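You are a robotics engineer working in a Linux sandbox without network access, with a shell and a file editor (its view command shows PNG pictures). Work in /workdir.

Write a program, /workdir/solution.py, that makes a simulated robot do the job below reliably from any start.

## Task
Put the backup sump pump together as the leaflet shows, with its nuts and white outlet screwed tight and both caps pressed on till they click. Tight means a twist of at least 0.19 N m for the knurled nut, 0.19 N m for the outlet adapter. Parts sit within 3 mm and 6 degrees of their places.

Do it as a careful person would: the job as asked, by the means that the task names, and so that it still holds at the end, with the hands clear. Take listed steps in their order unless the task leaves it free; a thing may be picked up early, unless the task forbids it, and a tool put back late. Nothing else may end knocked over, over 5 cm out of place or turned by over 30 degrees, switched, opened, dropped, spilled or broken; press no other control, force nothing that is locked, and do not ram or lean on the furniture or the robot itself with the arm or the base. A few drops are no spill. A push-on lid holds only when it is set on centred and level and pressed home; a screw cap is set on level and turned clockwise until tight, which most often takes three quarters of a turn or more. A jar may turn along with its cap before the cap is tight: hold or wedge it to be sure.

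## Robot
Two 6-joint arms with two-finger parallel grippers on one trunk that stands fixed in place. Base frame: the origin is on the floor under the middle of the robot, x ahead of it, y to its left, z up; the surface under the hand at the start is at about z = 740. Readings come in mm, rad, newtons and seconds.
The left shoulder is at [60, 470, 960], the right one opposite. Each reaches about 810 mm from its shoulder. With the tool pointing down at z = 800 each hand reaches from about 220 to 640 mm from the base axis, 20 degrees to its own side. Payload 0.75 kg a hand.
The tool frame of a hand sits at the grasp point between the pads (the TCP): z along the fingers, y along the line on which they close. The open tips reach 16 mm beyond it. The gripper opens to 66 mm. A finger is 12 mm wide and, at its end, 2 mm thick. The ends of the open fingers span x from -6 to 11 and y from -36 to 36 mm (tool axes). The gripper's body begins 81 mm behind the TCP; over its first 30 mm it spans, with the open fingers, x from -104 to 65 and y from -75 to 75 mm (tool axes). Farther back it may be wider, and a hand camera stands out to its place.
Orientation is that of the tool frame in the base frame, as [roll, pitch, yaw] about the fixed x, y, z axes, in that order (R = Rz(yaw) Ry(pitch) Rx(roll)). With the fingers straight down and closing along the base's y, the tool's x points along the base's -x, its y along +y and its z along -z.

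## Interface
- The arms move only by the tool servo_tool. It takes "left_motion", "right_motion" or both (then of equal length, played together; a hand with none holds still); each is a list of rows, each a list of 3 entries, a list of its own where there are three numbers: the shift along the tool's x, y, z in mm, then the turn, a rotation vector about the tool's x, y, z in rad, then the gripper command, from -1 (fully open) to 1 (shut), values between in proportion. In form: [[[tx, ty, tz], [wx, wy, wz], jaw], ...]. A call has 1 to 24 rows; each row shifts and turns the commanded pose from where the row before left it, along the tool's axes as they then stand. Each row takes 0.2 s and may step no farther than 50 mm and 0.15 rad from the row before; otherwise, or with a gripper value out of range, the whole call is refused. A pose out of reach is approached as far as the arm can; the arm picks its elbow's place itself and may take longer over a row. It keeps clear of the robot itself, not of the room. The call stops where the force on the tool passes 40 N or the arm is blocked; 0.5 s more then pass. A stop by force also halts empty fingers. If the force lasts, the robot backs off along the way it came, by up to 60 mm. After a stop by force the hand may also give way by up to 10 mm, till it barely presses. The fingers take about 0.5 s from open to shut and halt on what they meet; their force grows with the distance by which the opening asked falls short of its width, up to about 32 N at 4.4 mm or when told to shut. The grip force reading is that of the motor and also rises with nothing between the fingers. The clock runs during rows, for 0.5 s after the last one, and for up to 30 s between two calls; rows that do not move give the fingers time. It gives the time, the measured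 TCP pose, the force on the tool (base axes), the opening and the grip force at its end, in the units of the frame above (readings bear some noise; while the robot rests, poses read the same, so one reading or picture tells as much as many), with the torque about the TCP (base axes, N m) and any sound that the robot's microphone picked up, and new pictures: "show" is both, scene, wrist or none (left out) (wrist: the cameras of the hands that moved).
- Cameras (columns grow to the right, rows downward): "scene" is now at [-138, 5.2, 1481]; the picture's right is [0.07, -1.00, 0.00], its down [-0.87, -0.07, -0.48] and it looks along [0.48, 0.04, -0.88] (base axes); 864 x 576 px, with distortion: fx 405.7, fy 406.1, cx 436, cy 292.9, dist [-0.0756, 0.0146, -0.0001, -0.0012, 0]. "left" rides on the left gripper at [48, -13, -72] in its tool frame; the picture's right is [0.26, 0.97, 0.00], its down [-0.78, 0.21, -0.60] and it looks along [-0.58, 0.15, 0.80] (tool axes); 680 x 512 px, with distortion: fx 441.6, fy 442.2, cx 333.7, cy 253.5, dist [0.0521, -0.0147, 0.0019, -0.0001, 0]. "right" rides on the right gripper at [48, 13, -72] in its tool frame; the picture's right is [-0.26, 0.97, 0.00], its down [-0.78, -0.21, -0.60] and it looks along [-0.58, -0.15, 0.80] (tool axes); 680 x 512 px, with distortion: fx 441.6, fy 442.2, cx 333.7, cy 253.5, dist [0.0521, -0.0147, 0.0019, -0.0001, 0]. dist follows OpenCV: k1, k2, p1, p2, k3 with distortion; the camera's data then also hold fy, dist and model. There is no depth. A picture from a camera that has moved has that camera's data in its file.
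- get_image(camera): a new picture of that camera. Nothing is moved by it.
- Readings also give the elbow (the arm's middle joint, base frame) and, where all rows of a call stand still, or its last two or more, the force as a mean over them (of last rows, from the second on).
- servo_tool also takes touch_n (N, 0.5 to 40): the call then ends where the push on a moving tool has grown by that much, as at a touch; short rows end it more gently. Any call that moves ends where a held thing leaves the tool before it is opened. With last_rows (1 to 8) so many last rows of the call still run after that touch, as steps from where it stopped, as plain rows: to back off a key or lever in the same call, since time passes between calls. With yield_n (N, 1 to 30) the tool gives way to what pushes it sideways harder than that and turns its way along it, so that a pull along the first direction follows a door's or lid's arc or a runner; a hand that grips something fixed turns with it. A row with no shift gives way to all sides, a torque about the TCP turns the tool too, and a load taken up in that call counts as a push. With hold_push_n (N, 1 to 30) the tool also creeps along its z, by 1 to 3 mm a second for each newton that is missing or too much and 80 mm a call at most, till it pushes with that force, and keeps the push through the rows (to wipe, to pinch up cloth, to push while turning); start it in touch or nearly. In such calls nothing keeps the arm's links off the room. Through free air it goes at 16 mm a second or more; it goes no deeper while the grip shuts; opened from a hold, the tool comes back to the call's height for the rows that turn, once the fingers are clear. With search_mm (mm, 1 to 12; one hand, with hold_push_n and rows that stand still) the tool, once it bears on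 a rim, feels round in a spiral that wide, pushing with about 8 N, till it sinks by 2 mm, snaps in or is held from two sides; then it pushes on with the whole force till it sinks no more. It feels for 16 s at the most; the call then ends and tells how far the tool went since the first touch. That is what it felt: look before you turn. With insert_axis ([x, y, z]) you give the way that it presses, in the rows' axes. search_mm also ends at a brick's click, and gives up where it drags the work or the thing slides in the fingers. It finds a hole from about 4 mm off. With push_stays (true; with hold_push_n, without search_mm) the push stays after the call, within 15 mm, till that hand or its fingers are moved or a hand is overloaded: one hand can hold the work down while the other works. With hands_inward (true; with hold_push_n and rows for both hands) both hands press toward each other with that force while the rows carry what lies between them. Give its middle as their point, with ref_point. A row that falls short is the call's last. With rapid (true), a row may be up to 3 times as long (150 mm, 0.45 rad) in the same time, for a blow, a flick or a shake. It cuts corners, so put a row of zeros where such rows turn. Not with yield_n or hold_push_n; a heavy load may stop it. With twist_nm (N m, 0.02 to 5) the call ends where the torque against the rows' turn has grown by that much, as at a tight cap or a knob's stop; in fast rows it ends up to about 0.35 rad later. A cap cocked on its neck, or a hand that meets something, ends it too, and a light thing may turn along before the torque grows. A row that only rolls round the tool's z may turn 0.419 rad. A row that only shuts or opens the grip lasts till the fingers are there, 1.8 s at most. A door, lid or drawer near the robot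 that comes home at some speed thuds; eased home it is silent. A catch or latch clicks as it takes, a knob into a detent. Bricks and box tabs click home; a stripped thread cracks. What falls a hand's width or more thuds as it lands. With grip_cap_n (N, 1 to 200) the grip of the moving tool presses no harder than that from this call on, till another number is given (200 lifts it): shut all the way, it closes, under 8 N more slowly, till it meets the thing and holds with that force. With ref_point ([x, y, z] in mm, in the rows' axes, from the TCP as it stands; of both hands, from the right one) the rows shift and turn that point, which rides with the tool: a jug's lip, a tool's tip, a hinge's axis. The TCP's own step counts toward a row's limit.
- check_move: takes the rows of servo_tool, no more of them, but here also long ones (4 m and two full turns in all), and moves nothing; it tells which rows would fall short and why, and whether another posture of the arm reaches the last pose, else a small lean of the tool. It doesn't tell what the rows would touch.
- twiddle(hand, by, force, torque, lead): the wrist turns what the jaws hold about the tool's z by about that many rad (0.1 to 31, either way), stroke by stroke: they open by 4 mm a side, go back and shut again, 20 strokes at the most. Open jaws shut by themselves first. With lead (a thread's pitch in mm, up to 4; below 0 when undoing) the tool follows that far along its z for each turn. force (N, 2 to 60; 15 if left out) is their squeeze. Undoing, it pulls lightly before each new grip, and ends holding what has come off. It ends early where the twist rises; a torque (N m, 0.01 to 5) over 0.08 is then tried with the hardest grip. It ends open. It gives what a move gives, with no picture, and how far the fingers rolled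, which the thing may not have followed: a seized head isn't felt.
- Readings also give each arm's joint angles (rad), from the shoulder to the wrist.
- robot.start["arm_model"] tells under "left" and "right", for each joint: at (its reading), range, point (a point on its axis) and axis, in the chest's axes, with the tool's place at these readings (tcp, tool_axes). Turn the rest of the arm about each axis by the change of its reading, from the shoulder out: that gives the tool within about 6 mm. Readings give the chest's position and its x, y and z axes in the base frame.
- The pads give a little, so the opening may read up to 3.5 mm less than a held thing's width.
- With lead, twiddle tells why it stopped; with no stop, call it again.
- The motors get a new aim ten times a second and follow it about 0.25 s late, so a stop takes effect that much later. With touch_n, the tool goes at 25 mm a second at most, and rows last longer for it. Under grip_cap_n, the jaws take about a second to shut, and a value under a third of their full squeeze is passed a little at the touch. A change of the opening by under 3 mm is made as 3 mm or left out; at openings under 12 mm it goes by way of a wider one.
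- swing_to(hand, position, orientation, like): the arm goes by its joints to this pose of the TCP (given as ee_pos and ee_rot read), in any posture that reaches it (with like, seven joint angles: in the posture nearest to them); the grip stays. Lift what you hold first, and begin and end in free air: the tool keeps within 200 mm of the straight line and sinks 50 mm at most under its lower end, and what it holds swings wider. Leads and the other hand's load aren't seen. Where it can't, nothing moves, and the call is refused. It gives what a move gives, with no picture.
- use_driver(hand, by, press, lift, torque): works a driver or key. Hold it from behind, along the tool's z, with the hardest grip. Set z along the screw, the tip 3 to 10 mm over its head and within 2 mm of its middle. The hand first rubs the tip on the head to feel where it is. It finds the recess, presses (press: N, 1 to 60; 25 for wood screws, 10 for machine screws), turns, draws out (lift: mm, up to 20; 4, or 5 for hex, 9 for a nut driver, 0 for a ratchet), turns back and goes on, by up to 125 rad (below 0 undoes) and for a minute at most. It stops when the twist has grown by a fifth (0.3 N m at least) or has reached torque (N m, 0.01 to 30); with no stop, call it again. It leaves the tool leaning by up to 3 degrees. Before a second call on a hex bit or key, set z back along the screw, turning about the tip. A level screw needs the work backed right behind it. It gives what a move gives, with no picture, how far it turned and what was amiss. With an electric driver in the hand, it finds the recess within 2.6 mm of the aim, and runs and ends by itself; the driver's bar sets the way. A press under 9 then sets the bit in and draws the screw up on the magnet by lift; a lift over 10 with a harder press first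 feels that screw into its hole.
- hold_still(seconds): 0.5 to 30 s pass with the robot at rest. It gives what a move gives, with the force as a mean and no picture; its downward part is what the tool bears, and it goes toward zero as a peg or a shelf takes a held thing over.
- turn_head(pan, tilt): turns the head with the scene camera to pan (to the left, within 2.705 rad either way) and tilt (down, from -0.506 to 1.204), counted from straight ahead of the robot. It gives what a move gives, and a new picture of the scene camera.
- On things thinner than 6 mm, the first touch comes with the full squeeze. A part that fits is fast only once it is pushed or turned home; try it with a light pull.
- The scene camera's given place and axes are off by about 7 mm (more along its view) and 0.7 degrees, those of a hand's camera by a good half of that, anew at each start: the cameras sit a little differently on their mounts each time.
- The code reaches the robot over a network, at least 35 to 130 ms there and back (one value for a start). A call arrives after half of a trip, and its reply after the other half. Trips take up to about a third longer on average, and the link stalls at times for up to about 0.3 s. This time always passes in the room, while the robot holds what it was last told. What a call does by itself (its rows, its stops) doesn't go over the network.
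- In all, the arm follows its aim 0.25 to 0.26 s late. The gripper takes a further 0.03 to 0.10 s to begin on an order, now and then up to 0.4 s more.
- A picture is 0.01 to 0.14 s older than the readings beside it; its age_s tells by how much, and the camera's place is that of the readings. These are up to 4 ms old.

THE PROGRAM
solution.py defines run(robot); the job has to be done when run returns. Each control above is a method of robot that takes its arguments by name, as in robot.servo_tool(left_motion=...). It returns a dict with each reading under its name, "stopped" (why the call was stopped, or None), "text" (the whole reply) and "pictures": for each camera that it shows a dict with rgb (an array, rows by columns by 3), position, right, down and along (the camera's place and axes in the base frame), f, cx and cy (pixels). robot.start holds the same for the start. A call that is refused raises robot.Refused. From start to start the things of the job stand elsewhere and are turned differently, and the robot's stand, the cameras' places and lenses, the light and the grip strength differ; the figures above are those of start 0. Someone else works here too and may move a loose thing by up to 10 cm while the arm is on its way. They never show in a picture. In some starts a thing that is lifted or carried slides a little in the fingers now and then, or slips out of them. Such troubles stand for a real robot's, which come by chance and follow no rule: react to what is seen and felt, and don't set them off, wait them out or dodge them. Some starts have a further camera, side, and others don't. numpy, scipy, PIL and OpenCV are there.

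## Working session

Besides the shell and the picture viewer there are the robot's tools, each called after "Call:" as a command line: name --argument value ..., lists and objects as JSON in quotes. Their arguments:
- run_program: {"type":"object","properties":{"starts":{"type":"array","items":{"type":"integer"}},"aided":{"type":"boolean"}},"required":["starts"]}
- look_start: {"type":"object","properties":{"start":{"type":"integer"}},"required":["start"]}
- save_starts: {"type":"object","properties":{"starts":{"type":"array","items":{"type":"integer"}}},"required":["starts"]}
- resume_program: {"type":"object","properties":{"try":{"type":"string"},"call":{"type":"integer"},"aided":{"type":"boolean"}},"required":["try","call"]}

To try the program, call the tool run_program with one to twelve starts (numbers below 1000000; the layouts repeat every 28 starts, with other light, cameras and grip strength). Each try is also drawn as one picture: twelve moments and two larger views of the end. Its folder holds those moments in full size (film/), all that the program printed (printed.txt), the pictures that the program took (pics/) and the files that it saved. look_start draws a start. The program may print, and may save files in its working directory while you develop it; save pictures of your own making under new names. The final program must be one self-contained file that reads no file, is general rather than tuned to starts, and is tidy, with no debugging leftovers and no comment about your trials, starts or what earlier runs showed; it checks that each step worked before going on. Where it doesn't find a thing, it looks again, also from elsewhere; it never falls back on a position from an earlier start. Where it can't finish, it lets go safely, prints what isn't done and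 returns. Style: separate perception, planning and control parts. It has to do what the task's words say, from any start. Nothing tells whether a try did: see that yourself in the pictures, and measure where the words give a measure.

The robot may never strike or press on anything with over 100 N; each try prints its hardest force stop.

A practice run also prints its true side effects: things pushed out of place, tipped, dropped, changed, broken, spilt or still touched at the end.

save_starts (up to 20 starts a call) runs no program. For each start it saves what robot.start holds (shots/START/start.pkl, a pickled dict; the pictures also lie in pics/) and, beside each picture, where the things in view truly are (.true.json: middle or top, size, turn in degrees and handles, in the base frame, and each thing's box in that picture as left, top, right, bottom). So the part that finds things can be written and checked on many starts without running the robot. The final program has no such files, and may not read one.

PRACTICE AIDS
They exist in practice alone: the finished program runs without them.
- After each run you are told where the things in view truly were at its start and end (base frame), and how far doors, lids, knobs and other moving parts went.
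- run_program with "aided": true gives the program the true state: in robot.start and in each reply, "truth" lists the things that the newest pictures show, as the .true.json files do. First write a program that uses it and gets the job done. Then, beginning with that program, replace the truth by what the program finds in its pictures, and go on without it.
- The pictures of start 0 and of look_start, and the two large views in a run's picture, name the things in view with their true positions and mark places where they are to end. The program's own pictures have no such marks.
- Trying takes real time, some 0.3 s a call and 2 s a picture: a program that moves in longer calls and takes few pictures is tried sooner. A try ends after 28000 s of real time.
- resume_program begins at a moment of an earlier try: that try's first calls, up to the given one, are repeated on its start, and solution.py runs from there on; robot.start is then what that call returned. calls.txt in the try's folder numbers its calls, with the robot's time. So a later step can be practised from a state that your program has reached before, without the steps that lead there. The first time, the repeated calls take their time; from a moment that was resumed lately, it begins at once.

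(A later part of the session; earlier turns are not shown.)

Call:
run_program --starts '[1018,1019,1020,1021,1022,1023,1024,1025]'

```text
start 1018: the program ran to its end; ended at 2127 s after 824 calls; force stops 0; side effects: none; picture: runs/056_start1018/film.png
truly, at the start (base frame, mm): pump housing middle [579.0, 50.0, 782.0], turned -85.0 degrees; impeller shaft middle [640.0, -145.0, 782.0], turned -90.0 degrees; impeller middle [538.0, 575.0, 766.0], turned -128.0 degrees; seal ring middle [425.0, 335.0, 755.0], turned -90.0 degrees; pump motor middle [585.0, 333.0, 776.0], turned 68.0 degrees; check poppet middle [565.0, -376.0, 759.0], turned 73.0 degrees; riser pipe middle [416.0, -53.0, 780.0], turned 24.0 degrees; float rod middle [640.0, -265.0, 811.0], turned -90.0 degrees; float bumper middle [444.0, 176.0, 747.0], turned 111.0 degrees; float middle [500.0, -152.0, 765.0], turned 83.0 degrees; knurled nut middle [450.0, 255.0, 748.0], turned -4.0 degrees; knurled nut middle [389.0, 207.0, 748.0], turned -58.0 degrees; knurled nut middle [440.0, 25.0, 748.0], turned -71.0 degrees; terminal cap middle [781.0, 443.0, 750.0], turned 144.0 degrees; outlet adapter middle [382.0, -238.0, 763.0], turned -30.0 degrees; float stop middle [582.0, -133.0, 749.0], turned -27.0 degrees
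truly, at the end (base frame, mm): pump housing middle [491.0, 80.0, 782.0], turned -84.0 degrees; impeller middle [490.0, 87.0, 790.0], turned -174.0 degrees; seal ring middle [490.0, 87.0, 789.0], turned -147.0 degrees; pump motor middle [501.0, 88.0, 828.0], turned -84.0 degrees; check poppet middle [504.0, -31.0, 795.0], turned 165.0 degrees; riser pipe middle [503.0, -31.0, 855.0], turned 81.0 degrees; float rod middle [478.0, 202.0, 815.0], turned 52.0 degrees; float middle [478.0, 201.0, 809.0], turned 178.0 degrees; knurled nut middle [465.0, 28.0, 820.0], turned -170.0 degrees; knurled nut middle [453.0, 138.0, 820.0], turned -60.0 degrees; knurled nut middle [554.0, 93.0, 820.0], turned -86.0 degrees; terminal cap middle [491.0, 86.0, 864.0], turned 155.0 degrees; outlet adapter middle [503.0, -31.0, 814.0], turned 117.0 degrees; float stop middle [478.0, 202.0, 882.0], turned 42.0 degrees
Setback: the nut is not seen where it should be.
Setback: the nut is not in the hand.
Setback: the nut does not screw down.
The nut withstands 0.34 N m.
The nut withstands 0.31 N m.
The nut withstands 0.41 N m.
The nut withstands 0.36 N m.
The nut withstands 0.36 N m.
The nut withstands 0.32 N m.
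The adapter withstands 0.39 N m.
The pump is together; 2 clicks were heard.

start 1019: the program ran to its end; ended at 1517 s after 643 calls; force stops 0; side effects: none; picture: runs/056_start1019/film.png
truly, at the start (base frame, mm): pump housing middle [508.0, 142.0, 782.0], turned -108.0 degrees; impeller shaft middle [590.0, -95.0, 782.0], turned -90.0 degrees; impeller middle [602.0, 623.0, 766.0], turned 148.0 degrees; seal ring middle [380.0, 367.0, 755.0], turned -89.0 degrees; pump motor middle [557.0, 418.0, 776.0], turned 98.0 degrees; check poppet middle [442.0, -333.0, 759.0], turned 162.0 degrees; riser pipe middle [406.0, -89.0, 780.0], turned -61.0 degrees; float rod middle [590.0, -215.0, 811.0], turned -90.0 degrees; float bumper middle [658.0, -172.0, 747.0], turned 99.0 degrees; float middle [437.0, -218.0, 765.0], turned 79.0 degrees; knurled nut middle [298.0, 227.0, 748.0], turned 162.0 degrees; knurled nut middle [345.0, 181.0, 748.0], turned -72.0 degrees; knurled nut middle [358.0, 32.0, 748.0], turned 63.0 degrees; terminal cap middle [385.0, 547.0, 750.0], turned -145.0 degrees; outlet adapter middle [729.0, -223.0, 763.0], turned 13.0 degrees; float stop middle [590.0, -287.0, 749.0], turned -100.0 degrees
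truly, at the end (base frame, mm): pump housing middle [484.0, 159.0, 782.0], turned -106.0 degrees; impeller shaft middle [486.0, 164.0, 784.0], turned 19.0 degrees; impeller middle [486.0, 165.0, 790.0], turned 81.0 degrees; seal ring middle [486.0, 166.0, 789.0], turned -65.0 degrees; pump motor middle [495.0, 162.0, 828.0], turned -106.0 degrees; check poppet middle [453.0, 51.0, 795.0], turned -94.0 degrees; riser pipe middle [453.0, 51.0, 855.0], turned -92.0 degrees; float rod middle [518.0, 276.0, 815.0], turned -59.0 degrees; float bumper middle [518.0, 276.0, 777.0], turned 113.0 degrees; float middle [518.0, 275.0, 809.0], turned -169.0 degrees; knurled nut middle [440.0, 120.0, 820.0], turned 114.0 degrees; knurled nut middle [470.0, 226.0, 820.0], turned -70.0 degrees; knurled nut middle [547.0, 147.0, 820.0], turned 17.0 degrees; terminal cap middle [485.0, 164.0, 864.0], turned 168.0 degrees; outlet adapter middle [453.0, 51.0, 814.0], turned 77.0 degrees; float stop middle [518.0, 276.0, 882.0], turned -3.0 degrees
The nut withstands 0.33 N m.
The nut withstands 0.26 N m.
The nut withstands 0.35 N m.
The nut withstands 0.30 N m.
The nut withstands 0.32 N m.
The nut withstands 0.36 N m.
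The adapter withstands 0.36 N m.
The pump is together; 2 clicks were heard.

start 1020: the program ran to its end; ended at 1972 s after 799 calls; force stops 2, the hardest at 40 N; side effects: none; picture: runs/056_start1020/film.png
truly, at the start (base frame, mm): pump housing middle [572.0, 15.0, 782.0], turned 92.0 degrees; impeller shaft middle [590.0, -195.0, 782.0], turned -90.0 degrees; impeller middle [363.0, 434.0, 766.0], turned 24.0 degrees; seal ring middle [353.0, 216.0, 750.0], turned -86.0 degrees; pump motor middle [579.0, 247.0, 776.0], turned -172.0 degrees; check poppet middle [319.0, -273.0, 759.0], turned 4.0 degrees; riser pipe middle [467.0, -272.0, 780.0], turned 178.0 degrees; float rod middle [590.0, -315.0, 811.0], turned -90.0 degrees; float bumper middle [669.0, -283.0, 747.0], turned -74.0 degrees; float middle [433.0, -84.0, 765.0], turned 20.0 degrees; knurled nut middle [410.0, -245.0, 748.0], turned 64.0 degrees; knurled nut middle [458.0, -166.0, 748.0], turned 112.0 degrees; knurled nut middle [400.0, 124.0, 748.0], turned -126.0 degrees; terminal cap middle [717.0, 315.0, 750.0], turned -94.0 degrees; outlet adapter middle [497.0, -348.0, 763.0], turned 59.0 degrees; float stop middle [447.0, 76.0, 749.0], turned 121.0 degrees
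truly, at the end (base frame, mm): pump housing middle [420.0, 41.0, 782.0], turned 77.0 degrees; impeller shaft middle [419.0, 35.0, 784.0], turned -69.0 degrees; impeller middle [419.0, 36.0, 790.0], turned -51.0 degrees; seal ring middle [419.0, 34.0, 789.0], turned -60.0 degrees; pump motor middle [410.0, 37.0, 828.0], turned 77.0 degrees; check poppet middle [445.0, 150.0, 795.0], turned 57.0 degrees; riser pipe middle [445.0, 151.0, 855.0], turned -31.0 degrees; float rod middle [393.0, -78.0, 816.0], turned -168.0 degrees; float middle [394.0, -77.0, 809.0], turned 45.0 degrees; knurled nut middle [438.0, -26.0, 820.0], turned -175.0 degrees; knurled nut middle [357.0, 49.0, 820.0], turned 31.0 degrees; knurled nut middle [463.0, 82.0, 820.0], turned -67.0 degrees; terminal cap middle [419.0, 35.0, 864.0], turned 155.0 degrees; outlet adapter middle [445.0, 150.0, 814.0], turned 163.0 degrees; float stop middle [394.0, -77.0, 883.0], turned 57.0 degrees
The nut withstands 0.30 N m.
The nut withstands 0.28 N m.
The nut withstands 0.36 N m.
The nut withstands 0.41 N m.
The nut withstands 0.34 N m.
The nut withstands 0.34 N m.
The adapter withstands 0.37 N m.
Setback: the rod is not on its seat.
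Setback: the rod is not seen where it should be.
Setback: the rod is not seen on its seat.
The pump is together; 2 clicks were heard.

start 1021: the program ran to its end; ended at 1608 s after 655 calls; force stops 0; side effects: none; picture: runs/056_start1021/film.png
truly, at the start (base frame, mm): pump housing middle [525.0, 15.0, 782.0], turned -63.0 degrees; impeller shaft middle [590.0, -195.0, 782.0], turned -90.0 degrees; impeller middle [332.0, 435.0, 766.0], turned 168.0 degrees; seal ring middle [375.0, 285.0, 755.0], turned -90.0 degrees; pump motor middle [536.0, 282.0, 776.0], turned -74.0 degrees; check poppet middle [677.0, -318.0, 759.0], turned 100.0 degrees; riser pipe middle [479.0, -353.0, 780.0], turned -154.0 degrees; float rod middle [590.0, -315.0, 811.0], turned -90.0 degrees; float bumper middle [345.0, -226.0, 747.0], turned -35.0 degrees; float middle [617.0, -417.0, 765.0], turned -120.0 degrees; knurled nut middle [343.0, -133.0, 748.0], turned -108.0 degrees; knurled nut middle [359.0, 188.0, 748.0], turned 21.0 degrees; knurled nut middle [292.0, 124.0, 748.0], turned 62.0 degrees; terminal cap middle [604.0, 482.0, 750.0], turned 11.0 degrees; outlet adapter middle [337.0, -18.0, 763.0], turned 30.0 degrees; float stop middle [406.0, -276.0, 749.0], turned -80.0 degrees
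truly, at the end (base frame, mm): pump housing middle [398.0, 37.0, 782.0], turned -53.0 degrees; impeller shaft middle [395.0, 42.0, 784.0], turned -65.0 degrees; impeller middle [395.0, 42.0, 790.0], turned 112.0 degrees; seal ring middle [394.0, 42.0, 789.0], turned -152.0 degrees; pump motor middle [403.0, 48.0, 828.0], turned -53.0 degrees; check poppet middle [465.0, -52.0, 795.0], turned 114.0 degrees; riser pipe middle [466.0, -53.0, 855.0], turned -57.0 degrees; float rod middle [325.0, 135.0, 815.0], turned 46.0 degrees; float bumper middle [325.0, 135.0, 777.0], turned 114.0 degrees; float middle [326.0, 135.0, 809.0], turned -8.0 degrees; knurled nut middle [402.0, -22.0, 820.0], turned -146.0 degrees; knurled nut middle [446.0, 80.0, 820.0], turned -57.0 degrees; knurled nut middle [336.0, 67.0, 820.0], turned 59.0 degrees; terminal cap middle [395.0, 42.0, 864.0], turned -50.0 degrees; outlet adapter middle [465.0, -53.0, 814.0], turned 80.0 degrees; float stop middle [325.0, 135.0, 882.0], turned 68.0 degrees
The nut withstands 0.33 N m.
The nut withstands 0.31 N m.
The nut withstands 0.30 N m.
The nut withstands 0.42 N m.
The nut withstands 0.29 N m.
The nut withstands 0.30 N m.
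The adapter withstands 0.40 N m.
The pump is together; 2 clicks were heard.

start 1022: the program ran to its end; ended at 1636 s after 646 calls; force stops 0; side effects: none; picture: runs/056_start1022/film.png
truly, at the start (base frame, mm): pump housing middle [523.0, 22.0, 782.0], turned -89.0 degrees; impeller shaft middle [590.0, -195.0, 782.0], turned -90.0 degrees; impeller middle [341.0, 457.0, 766.0], turned 100.0 degrees; seal ring middle [375.0, 285.0, 755.0], turned -90.0 degrees; pump motor middle [553.0, 249.0, 776.0], turned -2.0 degrees; check poppet middle [642.0, -71.0, 759.0], turned -102.0 degrees; riser pipe middle [709.0, -248.0, 780.0], turned 135.0 degrees; float rod middle [590.0, -315.0, 811.0], turned -90.0 degrees; float bumper middle [308.0, 100.0, 747.0], turned 4.0 degrees; float middle [661.0, -355.0, 765.0], turned -168.0 degrees; knurled nut middle [332.0, -34.0, 748.0], turned 121.0 degrees; knurled nut middle [526.0, -270.0, 748.0], turned 148.0 degrees; knurled nut middle [311.0, -135.0, 748.0], turned -83.0 degrees; terminal cap middle [625.0, 437.0, 750.0], turned -139.0 degrees; outlet adapter middle [441.0, -287.0, 763.0], turned 40.0 degrees; float stop middle [515.0, -191.0, 749.0], turned 116.0 degrees
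truly, at the end (base frame, mm): pump housing middle [417.0, 66.0, 782.0], turned -75.0 degrees; impeller shaft middle [416.0, 71.0, 784.0], turned -63.0 degrees; impeller middle [415.0, 71.0, 791.0], turned 53.0 degrees; seal ring middle [416.0, 71.0, 789.0], turned -143.0 degrees; pump motor middle [426.0, 74.0, 828.0], turned -75.0 degrees; riser pipe middle [447.0, -42.0, 855.0], turned -157.0 degrees; float rod middle [385.0, 183.0, 815.0], turned 125.0 degrees; float bumper middle [385.0, 183.0, 777.0], turned -137.0 degrees; float middle [385.0, 184.0, 809.0], turned -71.0 degrees; knurled nut middle [477.0, 88.0, 820.0], turned -175.0 degrees; knurled nut middle [399.0, 9.0, 820.0], turned -161.0 degrees; knurled nut middle [370.0, 116.0, 820.0], turned -103.0 degrees; terminal cap middle [416.0, 71.0, 864.0], turned 169.0 degrees; outlet adapter middle [446.0, -43.0, 814.0], turned 3.0 degrees; float stop middle [385.0, 183.0, 882.0], turned 71.0 degrees
Setback: the impeller is not seen where it should be.
The nut withstands 0.31 N m.
The nut withstands 0.37 N m.
The nut withstands 0.32 N m.
The nut withstands 0.30 N m.
The nut withstands 0.32 N m.
The nut withstands 0.30 N m.
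The adapter withstands 0.43 N m.
The pump is together; 2 clicks were heard.

start 1023: the program ran to its end; ended at 1603 s after 674 calls; force stops 0; side effects: none; picture: runs/056_start1023/film.png
truly, at the start (base frame, mm): pump housing middle [524.0, 87.0, 782.0], turned -89.0 degrees; impeller shaft middle [640.0, -145.0, 782.0], turned -90.0 degrees; impeller middle [491.0, 508.0, 766.0], turned -109.0 degrees; seal ring middle [463.0, 337.0, 750.0], turned -87.0 degrees; pump motor middle [627.0, 351.0, 776.0], turned -173.0 degrees; check poppet middle [403.0, -218.0, 759.0], turned -140.0 degrees; riser pipe middle [564.0, -121.0, 780.0], turned 162.0 degrees; float rod middle [640.0, -265.0, 811.0], turned -90.0 degrees; float bumper middle [368.0, -100.0, 747.0], turned -87.0 degrees; float middle [695.0, -347.0, 765.0], turned 4.0 degrees; knurled nut middle [410.0, 135.0, 748.0], turned 164.0 degrees; knurled nut middle [341.0, 189.0, 748.0], turned 25.0 degrees; knurled nut middle [350.0, 87.0, 748.0], turned 116.0 degrees; terminal cap middle [639.0, 511.0, 750.0], turned 113.0 degrees; outlet adapter middle [480.0, -321.0, 763.0], turned -148.0 degrees; float stop middle [530.0, -192.0, 749.0], turned -31.0 degrees
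truly, at the end (base frame, mm): pump housing middle [420.0, 141.0, 782.0], turned -82.0 degrees; seal ring middle [420.0, 148.0, 789.0], turned -129.0 degrees; pump motor middle [428.0, 149.0, 828.0], turned -82.0 degrees; riser pipe middle [435.0, 30.0, 855.0], turned 177.0 degrees; float rod middle [404.0, 262.0, 815.0], turned -35.0 degrees; float middle [404.0, 263.0, 809.0], turned 64.0 degrees; knurled nut middle [395.0, 88.0, 820.0], turned 118.0 degrees; knurled nut middle [380.0, 198.0, 820.0], turned 21.0 degrees; knurled nut middle [483.0, 156.0, 820.0], turned 119.0 degrees; terminal cap middle [418.0, 147.0, 864.0], turned 133.0 degrees; outlet adapter middle [435.0, 30.0, 814.0], turned -46.0 degrees; float stop middle [404.0, 262.0, 882.0], turned 45.0 degrees; utility light switch middle [600.0, -596.0, 1204.0], turned to 50.0 degrees (shut 0.0, open 50.0)
truly, parts that move: utility light switch turns from 0 (shut) to 50 (open) degrees: 50 at the start, 50 to 50 on the way, 50 at the end
Setback: the shaft is not in the hand.
The nut withstands 0.32 N m.
The nut withstands 0.34 N m.
The nut withstands 0.31 N m.
The nut withstands 0.37 N m.
The nut withstands 0.31 N m.
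The nut withstands 0.43 N m.
The adapter withstands 0.39 N m.
The pump is together; 2 clicks were heard.

start 1024: the program ran to its end; ended at 1768 s after 736 calls; force stops 1, the hardest at 40 N; side effects: none; picture: runs/056_start1024/film.png
truly, at the start (base frame, mm): pump housing middle [582.0, -51.0, 782.0], turned -99.0 degrees; impeller shaft middle [640.0, -245.0, 782.0], turned -90.0 degrees; impeller middle [443.0, 420.0, 766.0], turned 129.0 degrees; seal ring middle [425.0, 235.0, 755.0], turned -90.0 degrees; pump motor middle [587.0, 216.0, 776.0], turned -30.0 degrees; check poppet middle [603.0, -333.0, 759.0], turned 164.0 degrees; riser pipe middle [558.0, -232.0, 780.0], turned -10.0 degrees; float rod middle [640.0, -365.0, 811.0], turned -90.0 degrees; float bumper middle [502.0, -456.0, 747.0], turned 137.0 degrees; float middle [463.0, -371.0, 765.0], turned -134.0 degrees; knurled nut middle [440.0, -194.0, 748.0], turned -151.0 degrees; knurled nut middle [368.0, 123.0, 748.0], turned -60.0 degrees; knurled nut middle [404.0, -25.0, 748.0], turned 133.0 degrees; terminal cap middle [769.0, 342.0, 750.0], turned 82.0 degrees; outlet adapter middle [630.0, -498.0, 763.0], turned 10.0 degrees; float stop middle [455.0, -27.0, 749.0], turned -133.0 degrees
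truly, at the end (base frame, mm): pump housing middle [398.0, 27.0, 782.0], turned -77.0 degrees; seal ring middle [396.0, 33.0, 789.0], turned -147.0 degrees; pump motor middle [406.0, 36.0, 828.0], turned -77.0 degrees; riser pipe middle [423.0, -82.0, 855.0], turned -4.0 degrees; float rod middle [371.0, 146.0, 815.0], turned -131.0 degrees; float middle [371.0, 147.0, 809.0], turned 150.0 degrees; knurled nut middle [377.0, -28.0, 820.0], turned -135.0 degrees; knurled nut middle [459.0, 47.0, 820.0], turned -47.0 degrees; knurled nut middle [353.0, 80.0, 820.0], turned 21.0 degrees; terminal cap middle [396.0, 34.0, 864.0], turned 145.0 degrees; outlet adapter middle [422.0, -82.0, 814.0], turned 58.0 degrees; float stop middle [371.0, 146.0, 882.0], turned -17.0 degrees
The nut withstands 0.33 N m.
The nut withstands 0.34 N m.
The nut withstands 0.32 N m.
The nut withstands 0.39 N m.
The nut withstands 0.39 N m.
The nut withstands 0.33 N m.
The adapter withstands 0.40 N m.
The pump is together; 2 clicks were heard.

start 1025: the program ran to its end; ended at 1532 s after 639 calls; force stops 0; side effects: none; picture: runs/056_start1025/film.png
truly, at the start (base frame, mm): pump housing middle [509.0, 43.0, 782.0], turned -94.0 degrees; impeller shaft middle [640.0, -145.0, 782.0], turned -90.0 degrees; impeller middle [500.0, 493.0, 766.0], turned -170.0 degrees; seal ring middle [427.0, 303.0, 755.0], turned -89.0 degrees; pump motor middle [576.0, 290.0, 776.0], turned -93.0 degrees; check poppet middle [552.0, -392.0, 759.0], turned 60.0 degrees; riser pipe middle [343.0, -119.0, 780.0], turned 88.0 degrees; float rod middle [640.0, -265.0, 811.0], turned -90.0 degrees; float bumper middle [738.0, -273.0, 747.0], turned -38.0 degrees; float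 middle [652.0, -346.0, 765.0], turned 36.0 degrees; knurled nut middle [619.0, 401.0, 748.0], turned -111.0 degrees; knurled nut middle [558.0, -195.0, 748.0], turned -16.0 degrees; knurled nut middle [376.0, 206.0, 748.0], turned 116.0 degrees; terminal cap middle [406.0, 507.0, 750.0], turned 10.0 degrees; outlet adapter middle [480.0, -329.0, 763.0], turned 8.0 degrees; float stop middle [497.0, -263.0, 749.0], turned -159.0 degrees
truly, at the end (base frame, mm): pump housing middle [424.0, 89.0, 782.0], turned -89.0 degrees; seal ring middle [425.0, 96.0, 789.0], turned -85.0 degrees; pump motor middle [434.0, 96.0, 828.0], turned -89.0 degrees; riser pipe middle [427.0, -23.0, 855.0], turned 121.0 degrees; float rod middle [421.0, 211.0, 815.0], turned -44.0 degrees; float middle [422.0, 211.0, 809.0], turned -53.0 degrees; knurled nut middle [488.0, 97.0, 820.0], turned -166.0 degrees; knurled nut middle [393.0, 39.0, 820.0], turned 29.0 degrees; knurled nut middle [391.0, 150.0, 820.0], turned 58.0 degrees; terminal cap middle [424.0, 96.0, 864.0], turned -33.0 degrees; outlet adapter middle [427.0, -23.0, 814.0], turned 98.0 degrees; float stop middle [421.0, 211.0, 882.0], turned -82.0 degrees
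Setback: the housing is not seen where it should be.
Setback: the housing is not seen where it should be.
The nut withstands 0.32 N m.
The nut withstands 0.44 N m.
The nut withstands 0.40 N m.
The nut withstands 0.40 N m.
The nut withstands 0.32 N m.
The nut withstands 0.40 N m.
The adapter withstands 0.38 N m.
The pump is together; 2 clicks were heard.
```

View /workdir/runs/056_start1018/film.png

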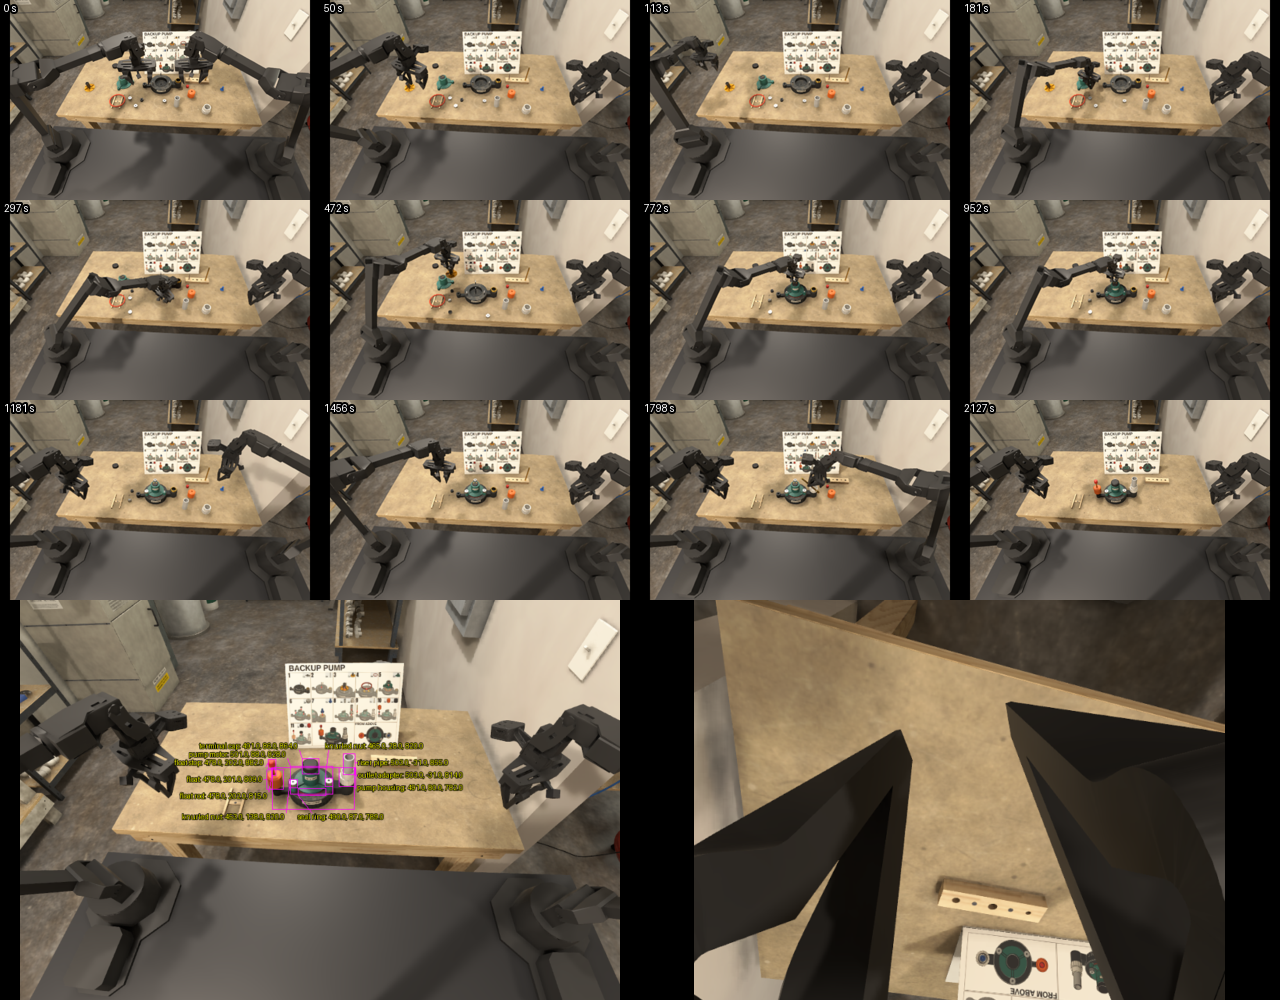

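```bash
ls /workdir/runs/056_start1018 /workdir/runs/056_start1018/film; cmp /workdir/solution.py /workdir/dev/final_c.py && echo same
```

```text
/workdir/runs/056_start1018:
calls.txt
film
film.png
pics
printed.txt
solution.py

/workdir/runs/056_start1018/film:
00_0s.png
01_50s.png
02_113s.png
03_181s.png
04_297s.png
05_472s.png
06_772s.png
07_952s.png
08_1181s.png
09_1456s.png
10_1798s.png
11_2127s.png
same
```

Call:
run_program --starts '[1026,1027,1028,1029,1030,1031,1032,1033]'

```text
start 1026: the program ran to its end; ended at 1456 s after 608 calls; force stops 0; side effects: none; picture: runs/057_start1026/film.png
truly, at the start (base frame, mm): pump housing middle [503.0, 89.0, 782.0], turned -87.0 degrees; impeller shaft middle [590.0, -95.0, 782.0], turned -90.0 degrees; impeller middle [692.0, 542.0, 766.0], turned -80.0 degrees; seal ring middle [376.0, 385.0, 755.0], turned -92.0 degrees; pump motor middle [541.0, 353.0, 776.0], turned -56.0 degrees; check poppet middle [379.0, 36.0, 759.0], turned 55.0 degrees; riser pipe middle [406.0, -234.0, 780.0], turned -16.0 degrees; float rod middle [590.0, -215.0, 811.0], turned -90.0 degrees; float bumper middle [386.0, 152.0, 747.0], turned -59.0 degrees; float middle [712.0, -217.0, 765.0], turned 101.0 degrees; knurled nut middle [620.0, 168.0, 748.0], turned -62.0 degrees; knurled nut middle [351.0, 201.0, 748.0], turned 142.0 degrees; knurled nut middle [487.0, -206.0, 748.0], turned -20.0 degrees; terminal cap middle [557.0, 497.0, 750.0], turned -36.0 degrees; outlet adapter middle [534.0, -300.0, 763.0], turned 175.0 degrees; float stop middle [319.0, 55.0, 749.0], turned -128.0 degrees
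truly, at the end (base frame, mm): pump housing middle [456.0, 158.0, 782.0], turned -83.0 degrees; impeller shaft middle [455.0, 164.0, 784.0], turned 18.0 degrees; impeller middle [455.0, 164.0, 790.0], turned 164.0 degrees; seal ring middle [455.0, 165.0, 789.0], turned -150.0 degrees; pump motor middle [466.0, 165.0, 828.0], turned -83.0 degrees; check poppet middle [470.0, 47.0, 795.0], turned 54.0 degrees; riser pipe middle [470.0, 46.0, 855.0], turned -158.0 degrees; float rod middle [441.0, 279.0, 815.0], turned 46.0 degrees; float bumper middle [441.0, 279.0, 777.0], turned -52.0 degrees; float middle [441.0, 278.0, 809.0], turned -140.0 degrees; knurled nut middle [519.0, 172.0, 820.0], turned -74.0 degrees; knurled nut middle [417.0, 215.0, 820.0], turned -79.0 degrees; knurled nut middle [431.0, 105.0, 820.0], turned 110.0 degrees; terminal cap middle [456.0, 163.0, 864.0], turned -65.0 degrees; outlet adapter middle [470.0, 47.0, 814.0], turned 5.0 degrees; float stop middle [441.0, 279.0, 882.0], turned -77.0 degrees
The nut withstands 0.32 N m.
The nut withstands 0.43 N m.
The nut withstands 0.32 N m.
The nut withstands 0.29 N m.
The nut withstands 0.43 N m.
The nut withstands 0.41 N m.
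The adapter withstands 0.41 N m.
Setback: the float is not seen where it should be.
The pump is together; 2 clicks were heard.

start 1027: the program ran to its end; ended at 1280 s after 518 calls; force stops 18, the hardest at 40 N; side effects: none; picture: runs/057_start1027/film.png
truly, at the start (base frame, mm): pump housing middle [501.0, 81.0, 782.0], turned -95.0 degrees; impeller shaft middle [590.0, -145.0, 782.0], turned -90.0 degrees; impeller middle [348.0, 470.0, 766.0], turned -54.0 degrees; seal ring middle [375.0, 335.0, 755.0], turned -90.0 degrees; pump motor middle [653.0, 397.0, 776.0], turned 148.0 degrees; check poppet middle [453.0, -257.0, 759.0], turned 25.0 degrees; riser pipe middle [620.0, -370.0, 780.0], turned 35.0 degrees; float rod middle [590.0, -265.0, 811.0], turned -90.0 degrees; float bumper middle [514.0, -101.0, 747.0], turned 83.0 degrees; float middle [479.0, -162.0, 765.0], turned -39.0 degrees; knurled nut middle [384.0, 236.0, 748.0], turned -95.0 degrees; knurled nut middle [379.0, -143.0, 748.0], turned 45.0 degrees; knurled nut middle [319.0, 205.0, 748.0], turned 90.0 degrees; terminal cap middle [497.0, 485.0, 750.0], turned 60.0 degrees; outlet adapter middle [710.0, -205.0, 763.0], turned -136.0 degrees; float stop middle [317.0, 45.0, 749.0], turned 54.0 degrees
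truly, at the end (base frame, mm): pump housing middle [425.0, 84.0, 782.0], turned -84.0 degrees; impeller middle [424.0, 91.0, 790.0], turned -107.0 degrees; seal ring middle [425.0, 91.0, 789.0], turned -80.0 degrees; pump motor middle [435.0, 91.0, 828.0], turned -84.0 degrees; check poppet middle [437.0, -26.0, 795.0], turned -16.0 degrees; riser pipe middle [620.0, -370.0, 780.0], turned 35.0 degrees; float rod middle [590.0, -265.0, 811.0], turned -90.0 degrees; float bumper middle [514.0, -101.0, 747.0], turned 83.0 degrees; float middle [479.0, -162.0, 765.0], turned -39.0 degrees; knurled nut middle [488.0, 97.0, 820.0], turned -53.0 degrees; knurled nut middle [398.0, 32.0, 820.0], turned 139.0 degrees; knurled nut middle [387.0, 142.0, 820.0], turned 74.0 degrees; terminal cap middle [497.0, 485.0, 750.0], turned 60.0 degrees; outlet adapter middle [710.0, -205.0, 763.0], turned -136.0 degrees; float stop middle [317.0, 45.0, 749.0], turned 54.0 degrees
Setback: the housing is not seen where it should be.
Setback: the ring is not in the hand.
The nut withstands 0.40 N m.
The nut withstands 0.34 N m.
The nut withstands 0.36 N m.
The nut withstands 0.35 N m.
The nut withstands 0.30 N m.
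The nut withstands 0.43 N m.
Setback: the fingers did not get the adapter.
Setback: the fingers did not get the adapter.
Setback: the fingers met something on their way to the adapter.
Setback: the fingers met something on their way to the adapter.
Setback: the fingers did not get the adapter.
Setback: the fingers met something on their way to the adapter.
Setback: the fingers did not get the adapter.
Stopped: the fingers did not get the adapter. Not done: fit the adapter, fasten the adapter, fit the riser, fit the rod, fit the bumper, fit the float, fit the cap, fit the stop.

start 1028: the program ran to its end; ended at 1603 s after 655 calls; force stops 0; side effects: none; picture: runs/057_start1028/film.png
truly, at the start (base frame, mm): pump housing middle [595.0, 56.0, 782.0], turned -94.0 degrees; impeller shaft middle [640.0, -145.0, 782.0], turned -90.0 degrees; impeller middle [537.0, 568.0, 766.0], turned -5.0 degrees; seal ring middle [425.0, 335.0, 755.0], turned -90.0 degrees; pump motor middle [590.0, 297.0, 776.0], turned -78.0 degrees; check poppet middle [726.0, -266.0, 759.0], turned 44.0 degrees; riser pipe middle [468.0, -239.0, 780.0], turned 109.0 degrees; float rod middle [640.0, -265.0, 811.0], turned -90.0 degrees; float bumper middle [579.0, -290.0, 747.0], turned 48.0 degrees; float middle [573.0, -375.0, 765.0], turned 164.0 degrees; knurled nut middle [372.0, 114.0, 748.0], turned 148.0 degrees; knurled nut middle [347.0, -127.0, 748.0], turned 133.0 degrees; knurled nut middle [367.0, 231.0, 748.0], turned -34.0 degrees; terminal cap middle [729.0, 344.0, 750.0], turned 44.0 degrees; outlet adapter middle [555.0, -196.0, 763.0], turned 62.0 degrees; float stop middle [360.0, -9.0, 749.0], turned -80.0 degrees
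truly, at the end (base frame, mm): pump housing middle [436.0, 121.0, 782.0], turned -85.0 degrees; impeller shaft middle [436.0, 127.0, 784.0], turned -93.0 degrees; impeller middle [435.0, 127.0, 790.0], turned -56.0 degrees; seal ring middle [436.0, 128.0, 789.0], turned -76.0 degrees; pump motor middle [446.0, 128.0, 828.0], turned -86.0 degrees; check poppet middle [446.0, 9.0, 795.0], turned 105.0 degrees; riser pipe middle [445.0, 10.0, 855.0], turned 60.0 degrees; float rod middle [427.0, 243.0, 815.0], turned -38.0 degrees; float bumper middle [427.0, 242.0, 777.0], turned -23.0 degrees; float middle [427.0, 243.0, 809.0], turned -172.0 degrees; knurled nut middle [399.0, 180.0, 820.0], turned 49.0 degrees; knurled nut middle [408.0, 69.0, 820.0], turned 170.0 degrees; knurled nut middle [500.0, 132.0, 820.0], turned -71.0 degrees; terminal cap middle [436.0, 127.0, 864.0], turned -112.0 degrees; outlet adapter middle [445.0, 9.0, 814.0], turned 28.0 degrees; float stop middle [427.0, 243.0, 882.0], turned 22.0 degrees
Setback: the impeller is not seen where it should be.
The nut withstands 0.33 N m.
The nut withstands 0.36 N m.
The nut withstands 0.40 N m.
The nut withstands 0.30 N m.
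The nut withstands 0.32 N m.
The nut withstands 0.37 N m.
The adapter withstands 0.90 N m.
The pump is together; 2 clicks were heard.

start 1029: the program ran to its end; ended at 1872 s after 774 calls; force stops 1, the hardest at 40 N; side effects: none; picture: runs/057_start1029/film.png
truly, at the start (base frame, mm): pump housing middle [603.0, 99.0, 782.0], turned -88.0 degrees; impeller shaft middle [640.0, -145.0, 782.0], turned -90.0 degrees; impeller middle [519.0, 467.0, 766.0], turned 180.0 degrees; seal ring middle [455.0, 336.0, 750.0], turned -85.0 degrees; pump motor middle [605.0, 325.0, 776.0], turned -90.0 degrees; check poppet middle [462.0, -377.0, 759.0], turned -124.0 degrees; riser pipe middle [504.0, -232.0, 780.0], turned -11.0 degrees; float rod middle [640.0, -265.0, 811.0], turned -90.0 degrees; float bumper middle [382.0, -147.0, 747.0], turned -157.0 degrees; float middle [597.0, -344.0, 765.0], turned -17.0 degrees; knurled nut middle [371.0, 2.0, 748.0], turned -161.0 degrees; knurled nut middle [551.0, -89.0, 748.0], turned -19.0 degrees; knurled nut middle [364.0, 94.0, 748.0], turned -61.0 degrees; terminal cap middle [671.0, 492.0, 750.0], turned -74.0 degrees; outlet adapter middle [711.0, -352.0, 763.0], turned 178.0 degrees; float stop middle [496.0, -137.0, 749.0], turned 105.0 degrees
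truly, at the end (base frame, mm): pump housing middle [417.0, 144.0, 782.0], turned -69.0 degrees; seal ring middle [414.0, 150.0, 789.0], turned -105.0 degrees; pump motor middle [424.0, 153.0, 828.0], turned -69.0 degrees; riser pipe middle [458.0, 40.0, 855.0], turned -50.0 degrees; float rod middle [373.0, 258.0, 815.0], turned -54.0 degrees; float middle [373.0, 257.0, 809.0], turned 63.0 degrees; knurled nut middle [365.0, 190.0, 820.0], turned -138.0 degrees; knurled nut middle [405.0, 86.0, 820.0], turned 133.0 degrees; knurled nut middle [475.0, 173.0, 820.0], turned -82.0 degrees; terminal cap middle [415.0, 149.0, 864.0], turned -114.0 degrees; outlet adapter middle [458.0, 40.0, 814.0], turned -135.0 degrees; float stop middle [373.0, 258.0, 882.0], turned 158.0 degrees
truly, parts that move: utility light switch turns from 0 (shut) to 50 (open) degrees: 50 at the start, 50 to 50 on the way, 50 at the end
Setback: the motor does not go in.
Setback: the nut is not seen where it should be.
Setback: the nut is not in the hand.
The nut withstands 0.29 N m.
The nut withstands 0.28 N m.
The nut withstands 0.30 N m.
The nut withstands 0.32 N m.
The nut withstands 0.39 N m.
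The nut withstands 0.33 N m.
The adapter withstands 0.33 N m.
The pump is together; 2 clicks were heard.

start 1030: the program ran to its end; ended at 1685 s after 709 calls; force stops 2, the hardest at 40 N; side effects: none; picture: runs/057_start1030/film.png
truly, at the start (base frame, mm): pump housing middle [629.0, 100.0, 782.0], turned -93.0 degrees; impeller shaft middle [690.0, -95.0, 782.0], turned -90.0 degrees; impeller middle [486.0, 514.0, 766.0], turned -16.0 degrees; seal ring middle [475.0, 385.0, 755.0], turned -90.0 degrees; pump motor middle [656.0, 358.0, 776.0], turned 43.0 degrees; check poppet middle [730.0, -165.0, 759.0], turned -104.0 degrees; riser pipe middle [455.0, -262.0, 780.0], turned -33.0 degrees; float rod middle [690.0, -215.0, 811.0], turned -90.0 degrees; float bumper middle [599.0, -121.0, 747.0], turned -163.0 degrees; float middle [505.0, -167.0, 765.0], turned -19.0 degrees; knurled nut middle [502.0, 219.0, 748.0], turned -116.0 degrees; knurled nut middle [480.0, 288.0, 748.0], turned -46.0 degrees; knurled nut middle [464.0, 139.0, 748.0], turned 0.0 degrees; terminal cap middle [734.0, 532.0, 750.0], turned -95.0 degrees; outlet adapter middle [609.0, -314.0, 763.0], turned -144.0 degrees; float stop middle [404.0, -61.0, 749.0], turned 8.0 degrees
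truly, at the end (base frame, mm): pump housing middle [461.0, 190.0, 782.0], turned -72.0 degrees; impeller shaft middle [460.0, 196.0, 784.0], turned 86.0 degrees; impeller middle [460.0, 196.0, 790.0], turned -52.0 degrees; seal ring middle [460.0, 195.0, 789.0], turned -111.0 degrees; pump motor middle [469.0, 199.0, 828.0], turned -72.0 degrees; check poppet middle [494.0, 83.0, 795.0], turned -106.0 degrees; riser pipe middle [495.0, 83.0, 855.0], turned 120.0 degrees; float rod middle [424.0, 306.0, 815.0], turned 7.0 degrees; float bumper middle [424.0, 306.0, 777.0], turned -169.0 degrees; float middle [425.0, 307.0, 809.0], turned 57.0 degrees; knurled nut middle [446.0, 133.0, 820.0], turned -87.0 degrees; knurled nut middle [412.0, 239.0, 820.0], turned -82.0 degrees; knurled nut middle [520.0, 215.0, 820.0], turned -2.0 degrees; terminal cap middle [460.0, 196.0, 864.0], turned -15.0 degrees; outlet adapter middle [495.0, 83.0, 814.0], turned 174.0 degrees; float stop middle [424.0, 306.0, 882.0], turned 87.0 degrees
The nut withstands 0.32 N m.
The nut withstands 0.34 N m.
The nut withstands 0.35 N m.
The nut withstands 0.38 N m.
The nut withstands 0.45 N m.
The nut withstands 0.35 N m.
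The adapter withstands 0.47 N m.
The pump is together; 2 clicks were heard.

start 1031: the program ran to its end; ended at 1502 s after 630 calls; force stops 0; side effects: none; picture: runs/057_start1031/film.png
truly, at the start (base frame, mm): pump housing middle [518.0, 140.0, 782.0], turned -93.0 degrees; impeller shaft middle [590.0, -95.0, 782.0], turned -90.0 degrees; impeller middle [359.0, 535.0, 766.0], turned -116.0 degrees; seal ring middle [381.0, 417.0, 755.0], turned -90.0 degrees; pump motor middle [548.0, 427.0, 776.0], turned -12.0 degrees; check poppet middle [394.0, 40.0, 759.0], turned 158.0 degrees; riser pipe middle [400.0, -43.0, 780.0], turned 26.0 degrees; float rod middle [590.0, -215.0, 811.0], turned -90.0 degrees; float bumper middle [405.0, 228.0, 747.0], turned 110.0 degrees; float middle [637.0, -343.0, 765.0], turned -7.0 degrees; knurled nut middle [352.0, 282.0, 748.0], turned 12.0 degrees; knurled nut middle [345.0, 85.0, 748.0], turned -15.0 degrees; knurled nut middle [496.0, -265.0, 748.0], turned -41.0 degrees; terminal cap middle [526.0, 588.0, 750.0], turned -44.0 degrees; outlet adapter middle [358.0, -181.0, 763.0], turned 9.0 degrees; float stop middle [558.0, -40.0, 749.0], turned -14.0 degrees
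truly, at the end (base frame, mm): pump housing middle [465.0, 173.0, 782.0], turned -87.0 degrees; impeller shaft middle [465.0, 179.0, 784.0], turned 12.0 degrees; impeller middle [465.0, 179.0, 790.0], turned -169.0 degrees; seal ring middle [464.0, 179.0, 789.0], turned 175.0 degrees; pump motor middle [474.0, 180.0, 828.0], turned -87.0 degrees; check poppet middle [471.0, 61.0, 795.0], turned 169.0 degrees; riser pipe middle [472.0, 61.0, 855.0], turned 37.0 degrees; float rod middle [458.0, 295.0, 815.0], turned -17.0 degrees; float bumper middle [458.0, 295.0, 777.0], turned 30.0 degrees; float middle [459.0, 295.0, 809.0], turned 65.0 degrees; knurled nut middle [430.0, 232.0, 820.0], turned 18.0 degrees; knurled nut middle [529.0, 182.0, 820.0], turned -30.0 degrees; knurled nut middle [436.0, 121.0, 820.0], turned 122.0 degrees; terminal cap middle [465.0, 179.0, 864.0], turned -123.0 degrees; outlet adapter middle [472.0, 61.0, 814.0], turned -161.0 degrees; float stop middle [458.0, 295.0, 882.0], turned 109.0 degrees
The nut withstands 0.33 N m.
The nut withstands 0.38 N m.
The nut withstands 0.33 N m.
The nut withstands 0.35 N m.
The nut withstands 0.38 N m.
The nut withstands 0.34 N m.
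The adapter withstands 0.63 N m.
The pump is together; 2 clicks were heard.

start 1032: the program ran to its end; ended at 1459 s after 601 calls; force stops 0; side effects: none; picture: runs/057_start1032/film.png
truly, at the start (base frame, mm): pump housing middle [455.0, 93.0, 782.0], turned 7.0 degrees; impeller shaft middle [590.0, -195.0, 782.0], turned -90.0 degrees; impeller middle [707.0, 415.0, 766.0], turned -91.0 degrees; seal ring middle [403.0, 285.0, 750.0], turned -86.0 degrees; pump motor middle [546.0, 274.0, 776.0], turned -88.0 degrees; check poppet middle [640.0, 47.0, 759.0], turned -159.0 degrees; riser pipe middle [456.0, -199.0, 780.0], turned -74.0 degrees; float rod middle [590.0, -315.0, 811.0], turned -90.0 degrees; float bumper middle [400.0, -44.0, 747.0], turned 74.0 degrees; float middle [462.0, -289.0, 765.0], turned 36.0 degrees; knurled nut middle [635.0, -44.0, 748.0], turned -73.0 degrees; knurled nut middle [293.0, -99.0, 748.0], turned 144.0 degrees; knurled nut middle [341.0, -199.0, 748.0], turned -150.0 degrees; terminal cap middle [404.0, 533.0, 750.0], turned -84.0 degrees; outlet adapter middle [495.0, -118.0, 763.0], turned -50.0 degrees; float stop middle [653.0, -214.0, 749.0], turned -86.0 degrees
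truly, at the end (base frame, mm): pump housing middle [414.0, 138.0, 782.0], turned 6.0 degrees; impeller shaft middle [408.0, 137.0, 784.0], turned -21.0 degrees; impeller middle [408.0, 138.0, 790.0], turned 169.0 degrees; seal ring middle [409.0, 138.0, 789.0], turned -126.0 degrees; pump motor middle [407.0, 147.0, 828.0], turned 6.0 degrees; check poppet middle [525.0, 150.0, 795.0], turned -78.0 degrees; riser pipe middle [526.0, 151.0, 855.0], turned -23.0 degrees; float rod middle [293.0, 125.0, 815.0], turned 52.0 degrees; float bumper middle [293.0, 125.0, 777.0], turned 132.0 degrees; float middle [294.0, 125.0, 809.0], turned 178.0 degrees; knurled nut middle [467.0, 112.0, 820.0], turned -41.0 degrees; knurled nut middle [401.0, 201.0, 820.0], turned 147.0 degrees; knurled nut middle [357.0, 100.0, 820.0], turned -54.0 degrees; terminal cap middle [408.0, 137.0, 864.0], turned -146.0 degrees; outlet adapter middle [525.0, 150.0, 814.0], turned -16.0 degrees; float stop middle [293.0, 125.0, 882.0], turned 3.0 degrees
The nut withstands 0.35 N m.
The nut withstands 0.32 N m.
The nut withstands 0.34 N m.
The nut withstands 0.35 N m.
The nut withstands 0.45 N m.
The nut withstands 0.30 N m.
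The adapter withstands 0.37 N m.
The pump is together; 2 clicks were heard.

start 1033: the program ran to its end; ended at 1622 s after 655 calls; force stops 0; side effects: none; picture: runs/057_start1033/film.png
truly, at the start (base frame, mm): pump housing middle [484.0, 43.0, 782.0], turned -89.0 degrees; impeller shaft middle [590.0, -195.0, 782.0], turned -90.0 degrees; impeller middle [450.0, 463.0, 766.0], turned 132.0 degrees; seal ring middle [375.0, 285.0, 755.0], turned -90.0 degrees; pump motor middle [555.0, 282.0, 776.0], turned -163.0 degrees; check poppet middle [326.0, -121.0, 759.0], turned 50.0 degrees; riser pipe middle [464.0, -343.0, 780.0], turned 166.0 degrees; float rod middle [590.0, -315.0, 811.0], turned -90.0 degrees; float bumper middle [602.0, -49.0, 747.0], turned 65.0 degrees; float middle [744.0, -295.0, 765.0], turned 73.0 degrees; knurled nut middle [352.0, 26.0, 748.0], turned -81.0 degrees; knurled nut middle [379.0, -256.0, 748.0], turned -86.0 degrees; knurled nut middle [348.0, 130.0, 748.0], turned -151.0 degrees; terminal cap middle [555.0, 435.0, 750.0], turned -68.0 degrees; outlet adapter middle [448.0, -209.0, 763.0], turned -14.0 degrees; float stop middle [487.0, -134.0, 749.0], turned 9.0 degrees
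truly, at the end (base frame, mm): pump housing middle [429.0, 77.0, 782.0], turned -83.0 degrees; impeller shaft middle [428.0, 83.0, 784.0], turned -89.0 degrees; impeller middle [428.0, 83.0, 791.0], turned 88.0 degrees; seal ring middle [427.0, 83.0, 789.0], turned -159.0 degrees; pump motor middle [438.0, 83.0, 828.0], turned -83.0 degrees; check poppet middle [442.0, -35.0, 795.0], turned -25.0 degrees; riser pipe middle [443.0, -34.0, 855.0], turned -112.0 degrees; float rod middle [413.0, 197.0, 815.0], turned 75.0 degrees; float bumper middle [413.0, 197.0, 777.0], turned -41.0 degrees; float middle [414.0, 197.0, 809.0], turned -115.0 degrees; knurled nut middle [491.0, 91.0, 820.0], turned -83.0 degrees; knurled nut middle [403.0, 24.0, 820.0], turned -178.0 degrees; knurled nut middle [389.0, 134.0, 820.0], turned -171.0 degrees; terminal cap middle [428.0, 82.0, 864.0], turned -124.0 degrees; outlet adapter middle [443.0, -34.0, 814.0], turned -43.0 degrees; float stop middle [413.0, 197.0, 882.0], turned 89.0 degrees
The nut withstands 0.38 N m.
The nut withstands 0.36 N m.
The nut withstands 0.33 N m.
The nut withstands 0.36 N m.
The nut withstands 0.33 N m.
The nut withstands 0.36 N m.
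Setback: the adapter is not seen where it should be.
The adapter withstands 0.33 N m.
The pump is together; 2 clicks were heard.
```

```bash
cd /workdir/runs/057_start1027; head -5 calls.txt | cut -c1-250; sed -n '425,520p' calls.txt | cut -c1-220; ls pics | tail -60 | tr '\n' ' '
```

```text
1 0.8 s swing_to
2 6.2 s servo_tool
3 7.0 s servo_tool
4 7.8 s swing_to
5 13.2 s servo_tool
425 1059.5 s swing_to
426 1061.0 s servo_tool
427 1061.8 s swing_to
428 1063.1 s servo_tool
429 1063.9 s swing_to
430 1065.0 s servo_tool
431 1066.3 s servo_tool
432 1068.5 s servo_tool
433 1069.3 s swing_to
434 1070.7 s servo_tool
435 1071.6 s swing_to
436 1077.0 s servo_tool
437 1081.2 s servo_tool
438 1085.1 s servo_tool
439 1091.4 s servo_tool
440 1092.6 s servo_tool
441 1094.4 s servo_tool
442 1096.2 s servo_tool
443 1097.4 s servo_tool
444 1098.2 s swing_to
445 1099.2 s servo_tool
446 1100.0 s swing_to
447 1101.8 s servo_tool
448 1102.6 s swing_to
449 1103.8 s servo_tool
450 1105.0 s servo_tool
451 1106.8 s servo_tool
452 1107.8 s swing_to
453 1113.2 s servo_tool
454 1118.7 s servo_tool
455 1119.7 s servo_tool
456 1123.8 s servo_tool
457 1129.9 s servo_tool
458 1131.5 s servo_tool
459 1133.5 s servo_tool
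460 1134.3 s swing_to
461 1136.1 s servo_tool
462 1137.1 s swing_to
463 1142.5 s servo_tool
464 1146.9 s servo_tool
465 1150.9 s servo_tool
466 1157.2 s servo_tool
467 1158.4 s servo_tool
468 1160.3 s servo_tool
469 1162.4 s servo_tool
470 1163.2 s swing_to
471 1165.0 s servo_tool
472 1166.0 s swing_to
473 1171.4 s servo_tool
474 1175.8 s servo_tool
475 1180.0 s servo_tool
476 1186.2 s servo_tool
477 1187.9 s servo_tool
478 1189.7 s servo_tool
479 1191.2 s servo_tool
480 1192.0 s swing_to
481 1193.7 s servo_tool
482 1194.5 s swing_to
483 1196.2 s servo_tool
484 1197.0 s swing_to
485 1198.2 s servo_tool
486 1199.3 s servo_tool
487 1201.1 s servo_tool
488 1202.2 s swing_to
489 1207.6 s servo_tool
490 1212.0 s servo_tool
491 1216.0 s servo_tool
492 1222.4 s servo_tool
493 1223.6 s servo_tool
494 1225.2 s servo_tool
495 1227.3 s servo_tool
496 1228.1 s swing_to
497 1229.9 s servo_tool
498 1230.9 s swing_to
499 1236.4 s servo_tool
500 1240.5 s servo_tool
501 1244.7 s servo_tool
502 1251.0 s servo_tool
503 1252.2 s servo_tool
504 1254.0 s servo_tool
505 1255.8 s servo_tool
506 1257.0 s servo_tool
507 1257.8 s swing_to
508 1259.7 s servo_tool
509 1260.5 s swing_to
510 1261.8 s servo_tool
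511 1262.5 s swing_to
512 1264.1 s servo_tool
513 1265.3 s servo_tool
514 1267.1 s servo_tool
515 1267.9 s swing_to
516 1273.3 s servo_tool
517 1278.7 s servo_tool
518 1280.3 s servo_tool
490_right.json 490_right.png 491_right.json 491_right.png 493_right.json 493_right.png 494_right.json 494_right.png 495_right.json 495_right.png 509_right.json 509_right.png 510_right.json 510_right.png 511_right.json 511_right.png 512_right.json 512_right.png 513_right.json 513_right.png 518_right.json 518_right.png 519_right.json 519_right.png 521_right.json 521_right.png 523_right.json 523_right.png 524_right.json 524_right.png 529_right.json 529_right.png 530_right.json 530_right.png 531_right.json 531_right.png 532_right.json 532_right.png 533_right.json 533_right.png 545_right.json 545_right.png 546_right.json 546_right.png 549_right.json 549_right.png 550_right.json 550_right.png 551_right.json 551_right.png 556_right.json 556_right.png 557_right.json 557_right.png 559_right.json 559_right.png 560_right.json 560_right.png 561_right.json 561_right.png 
```

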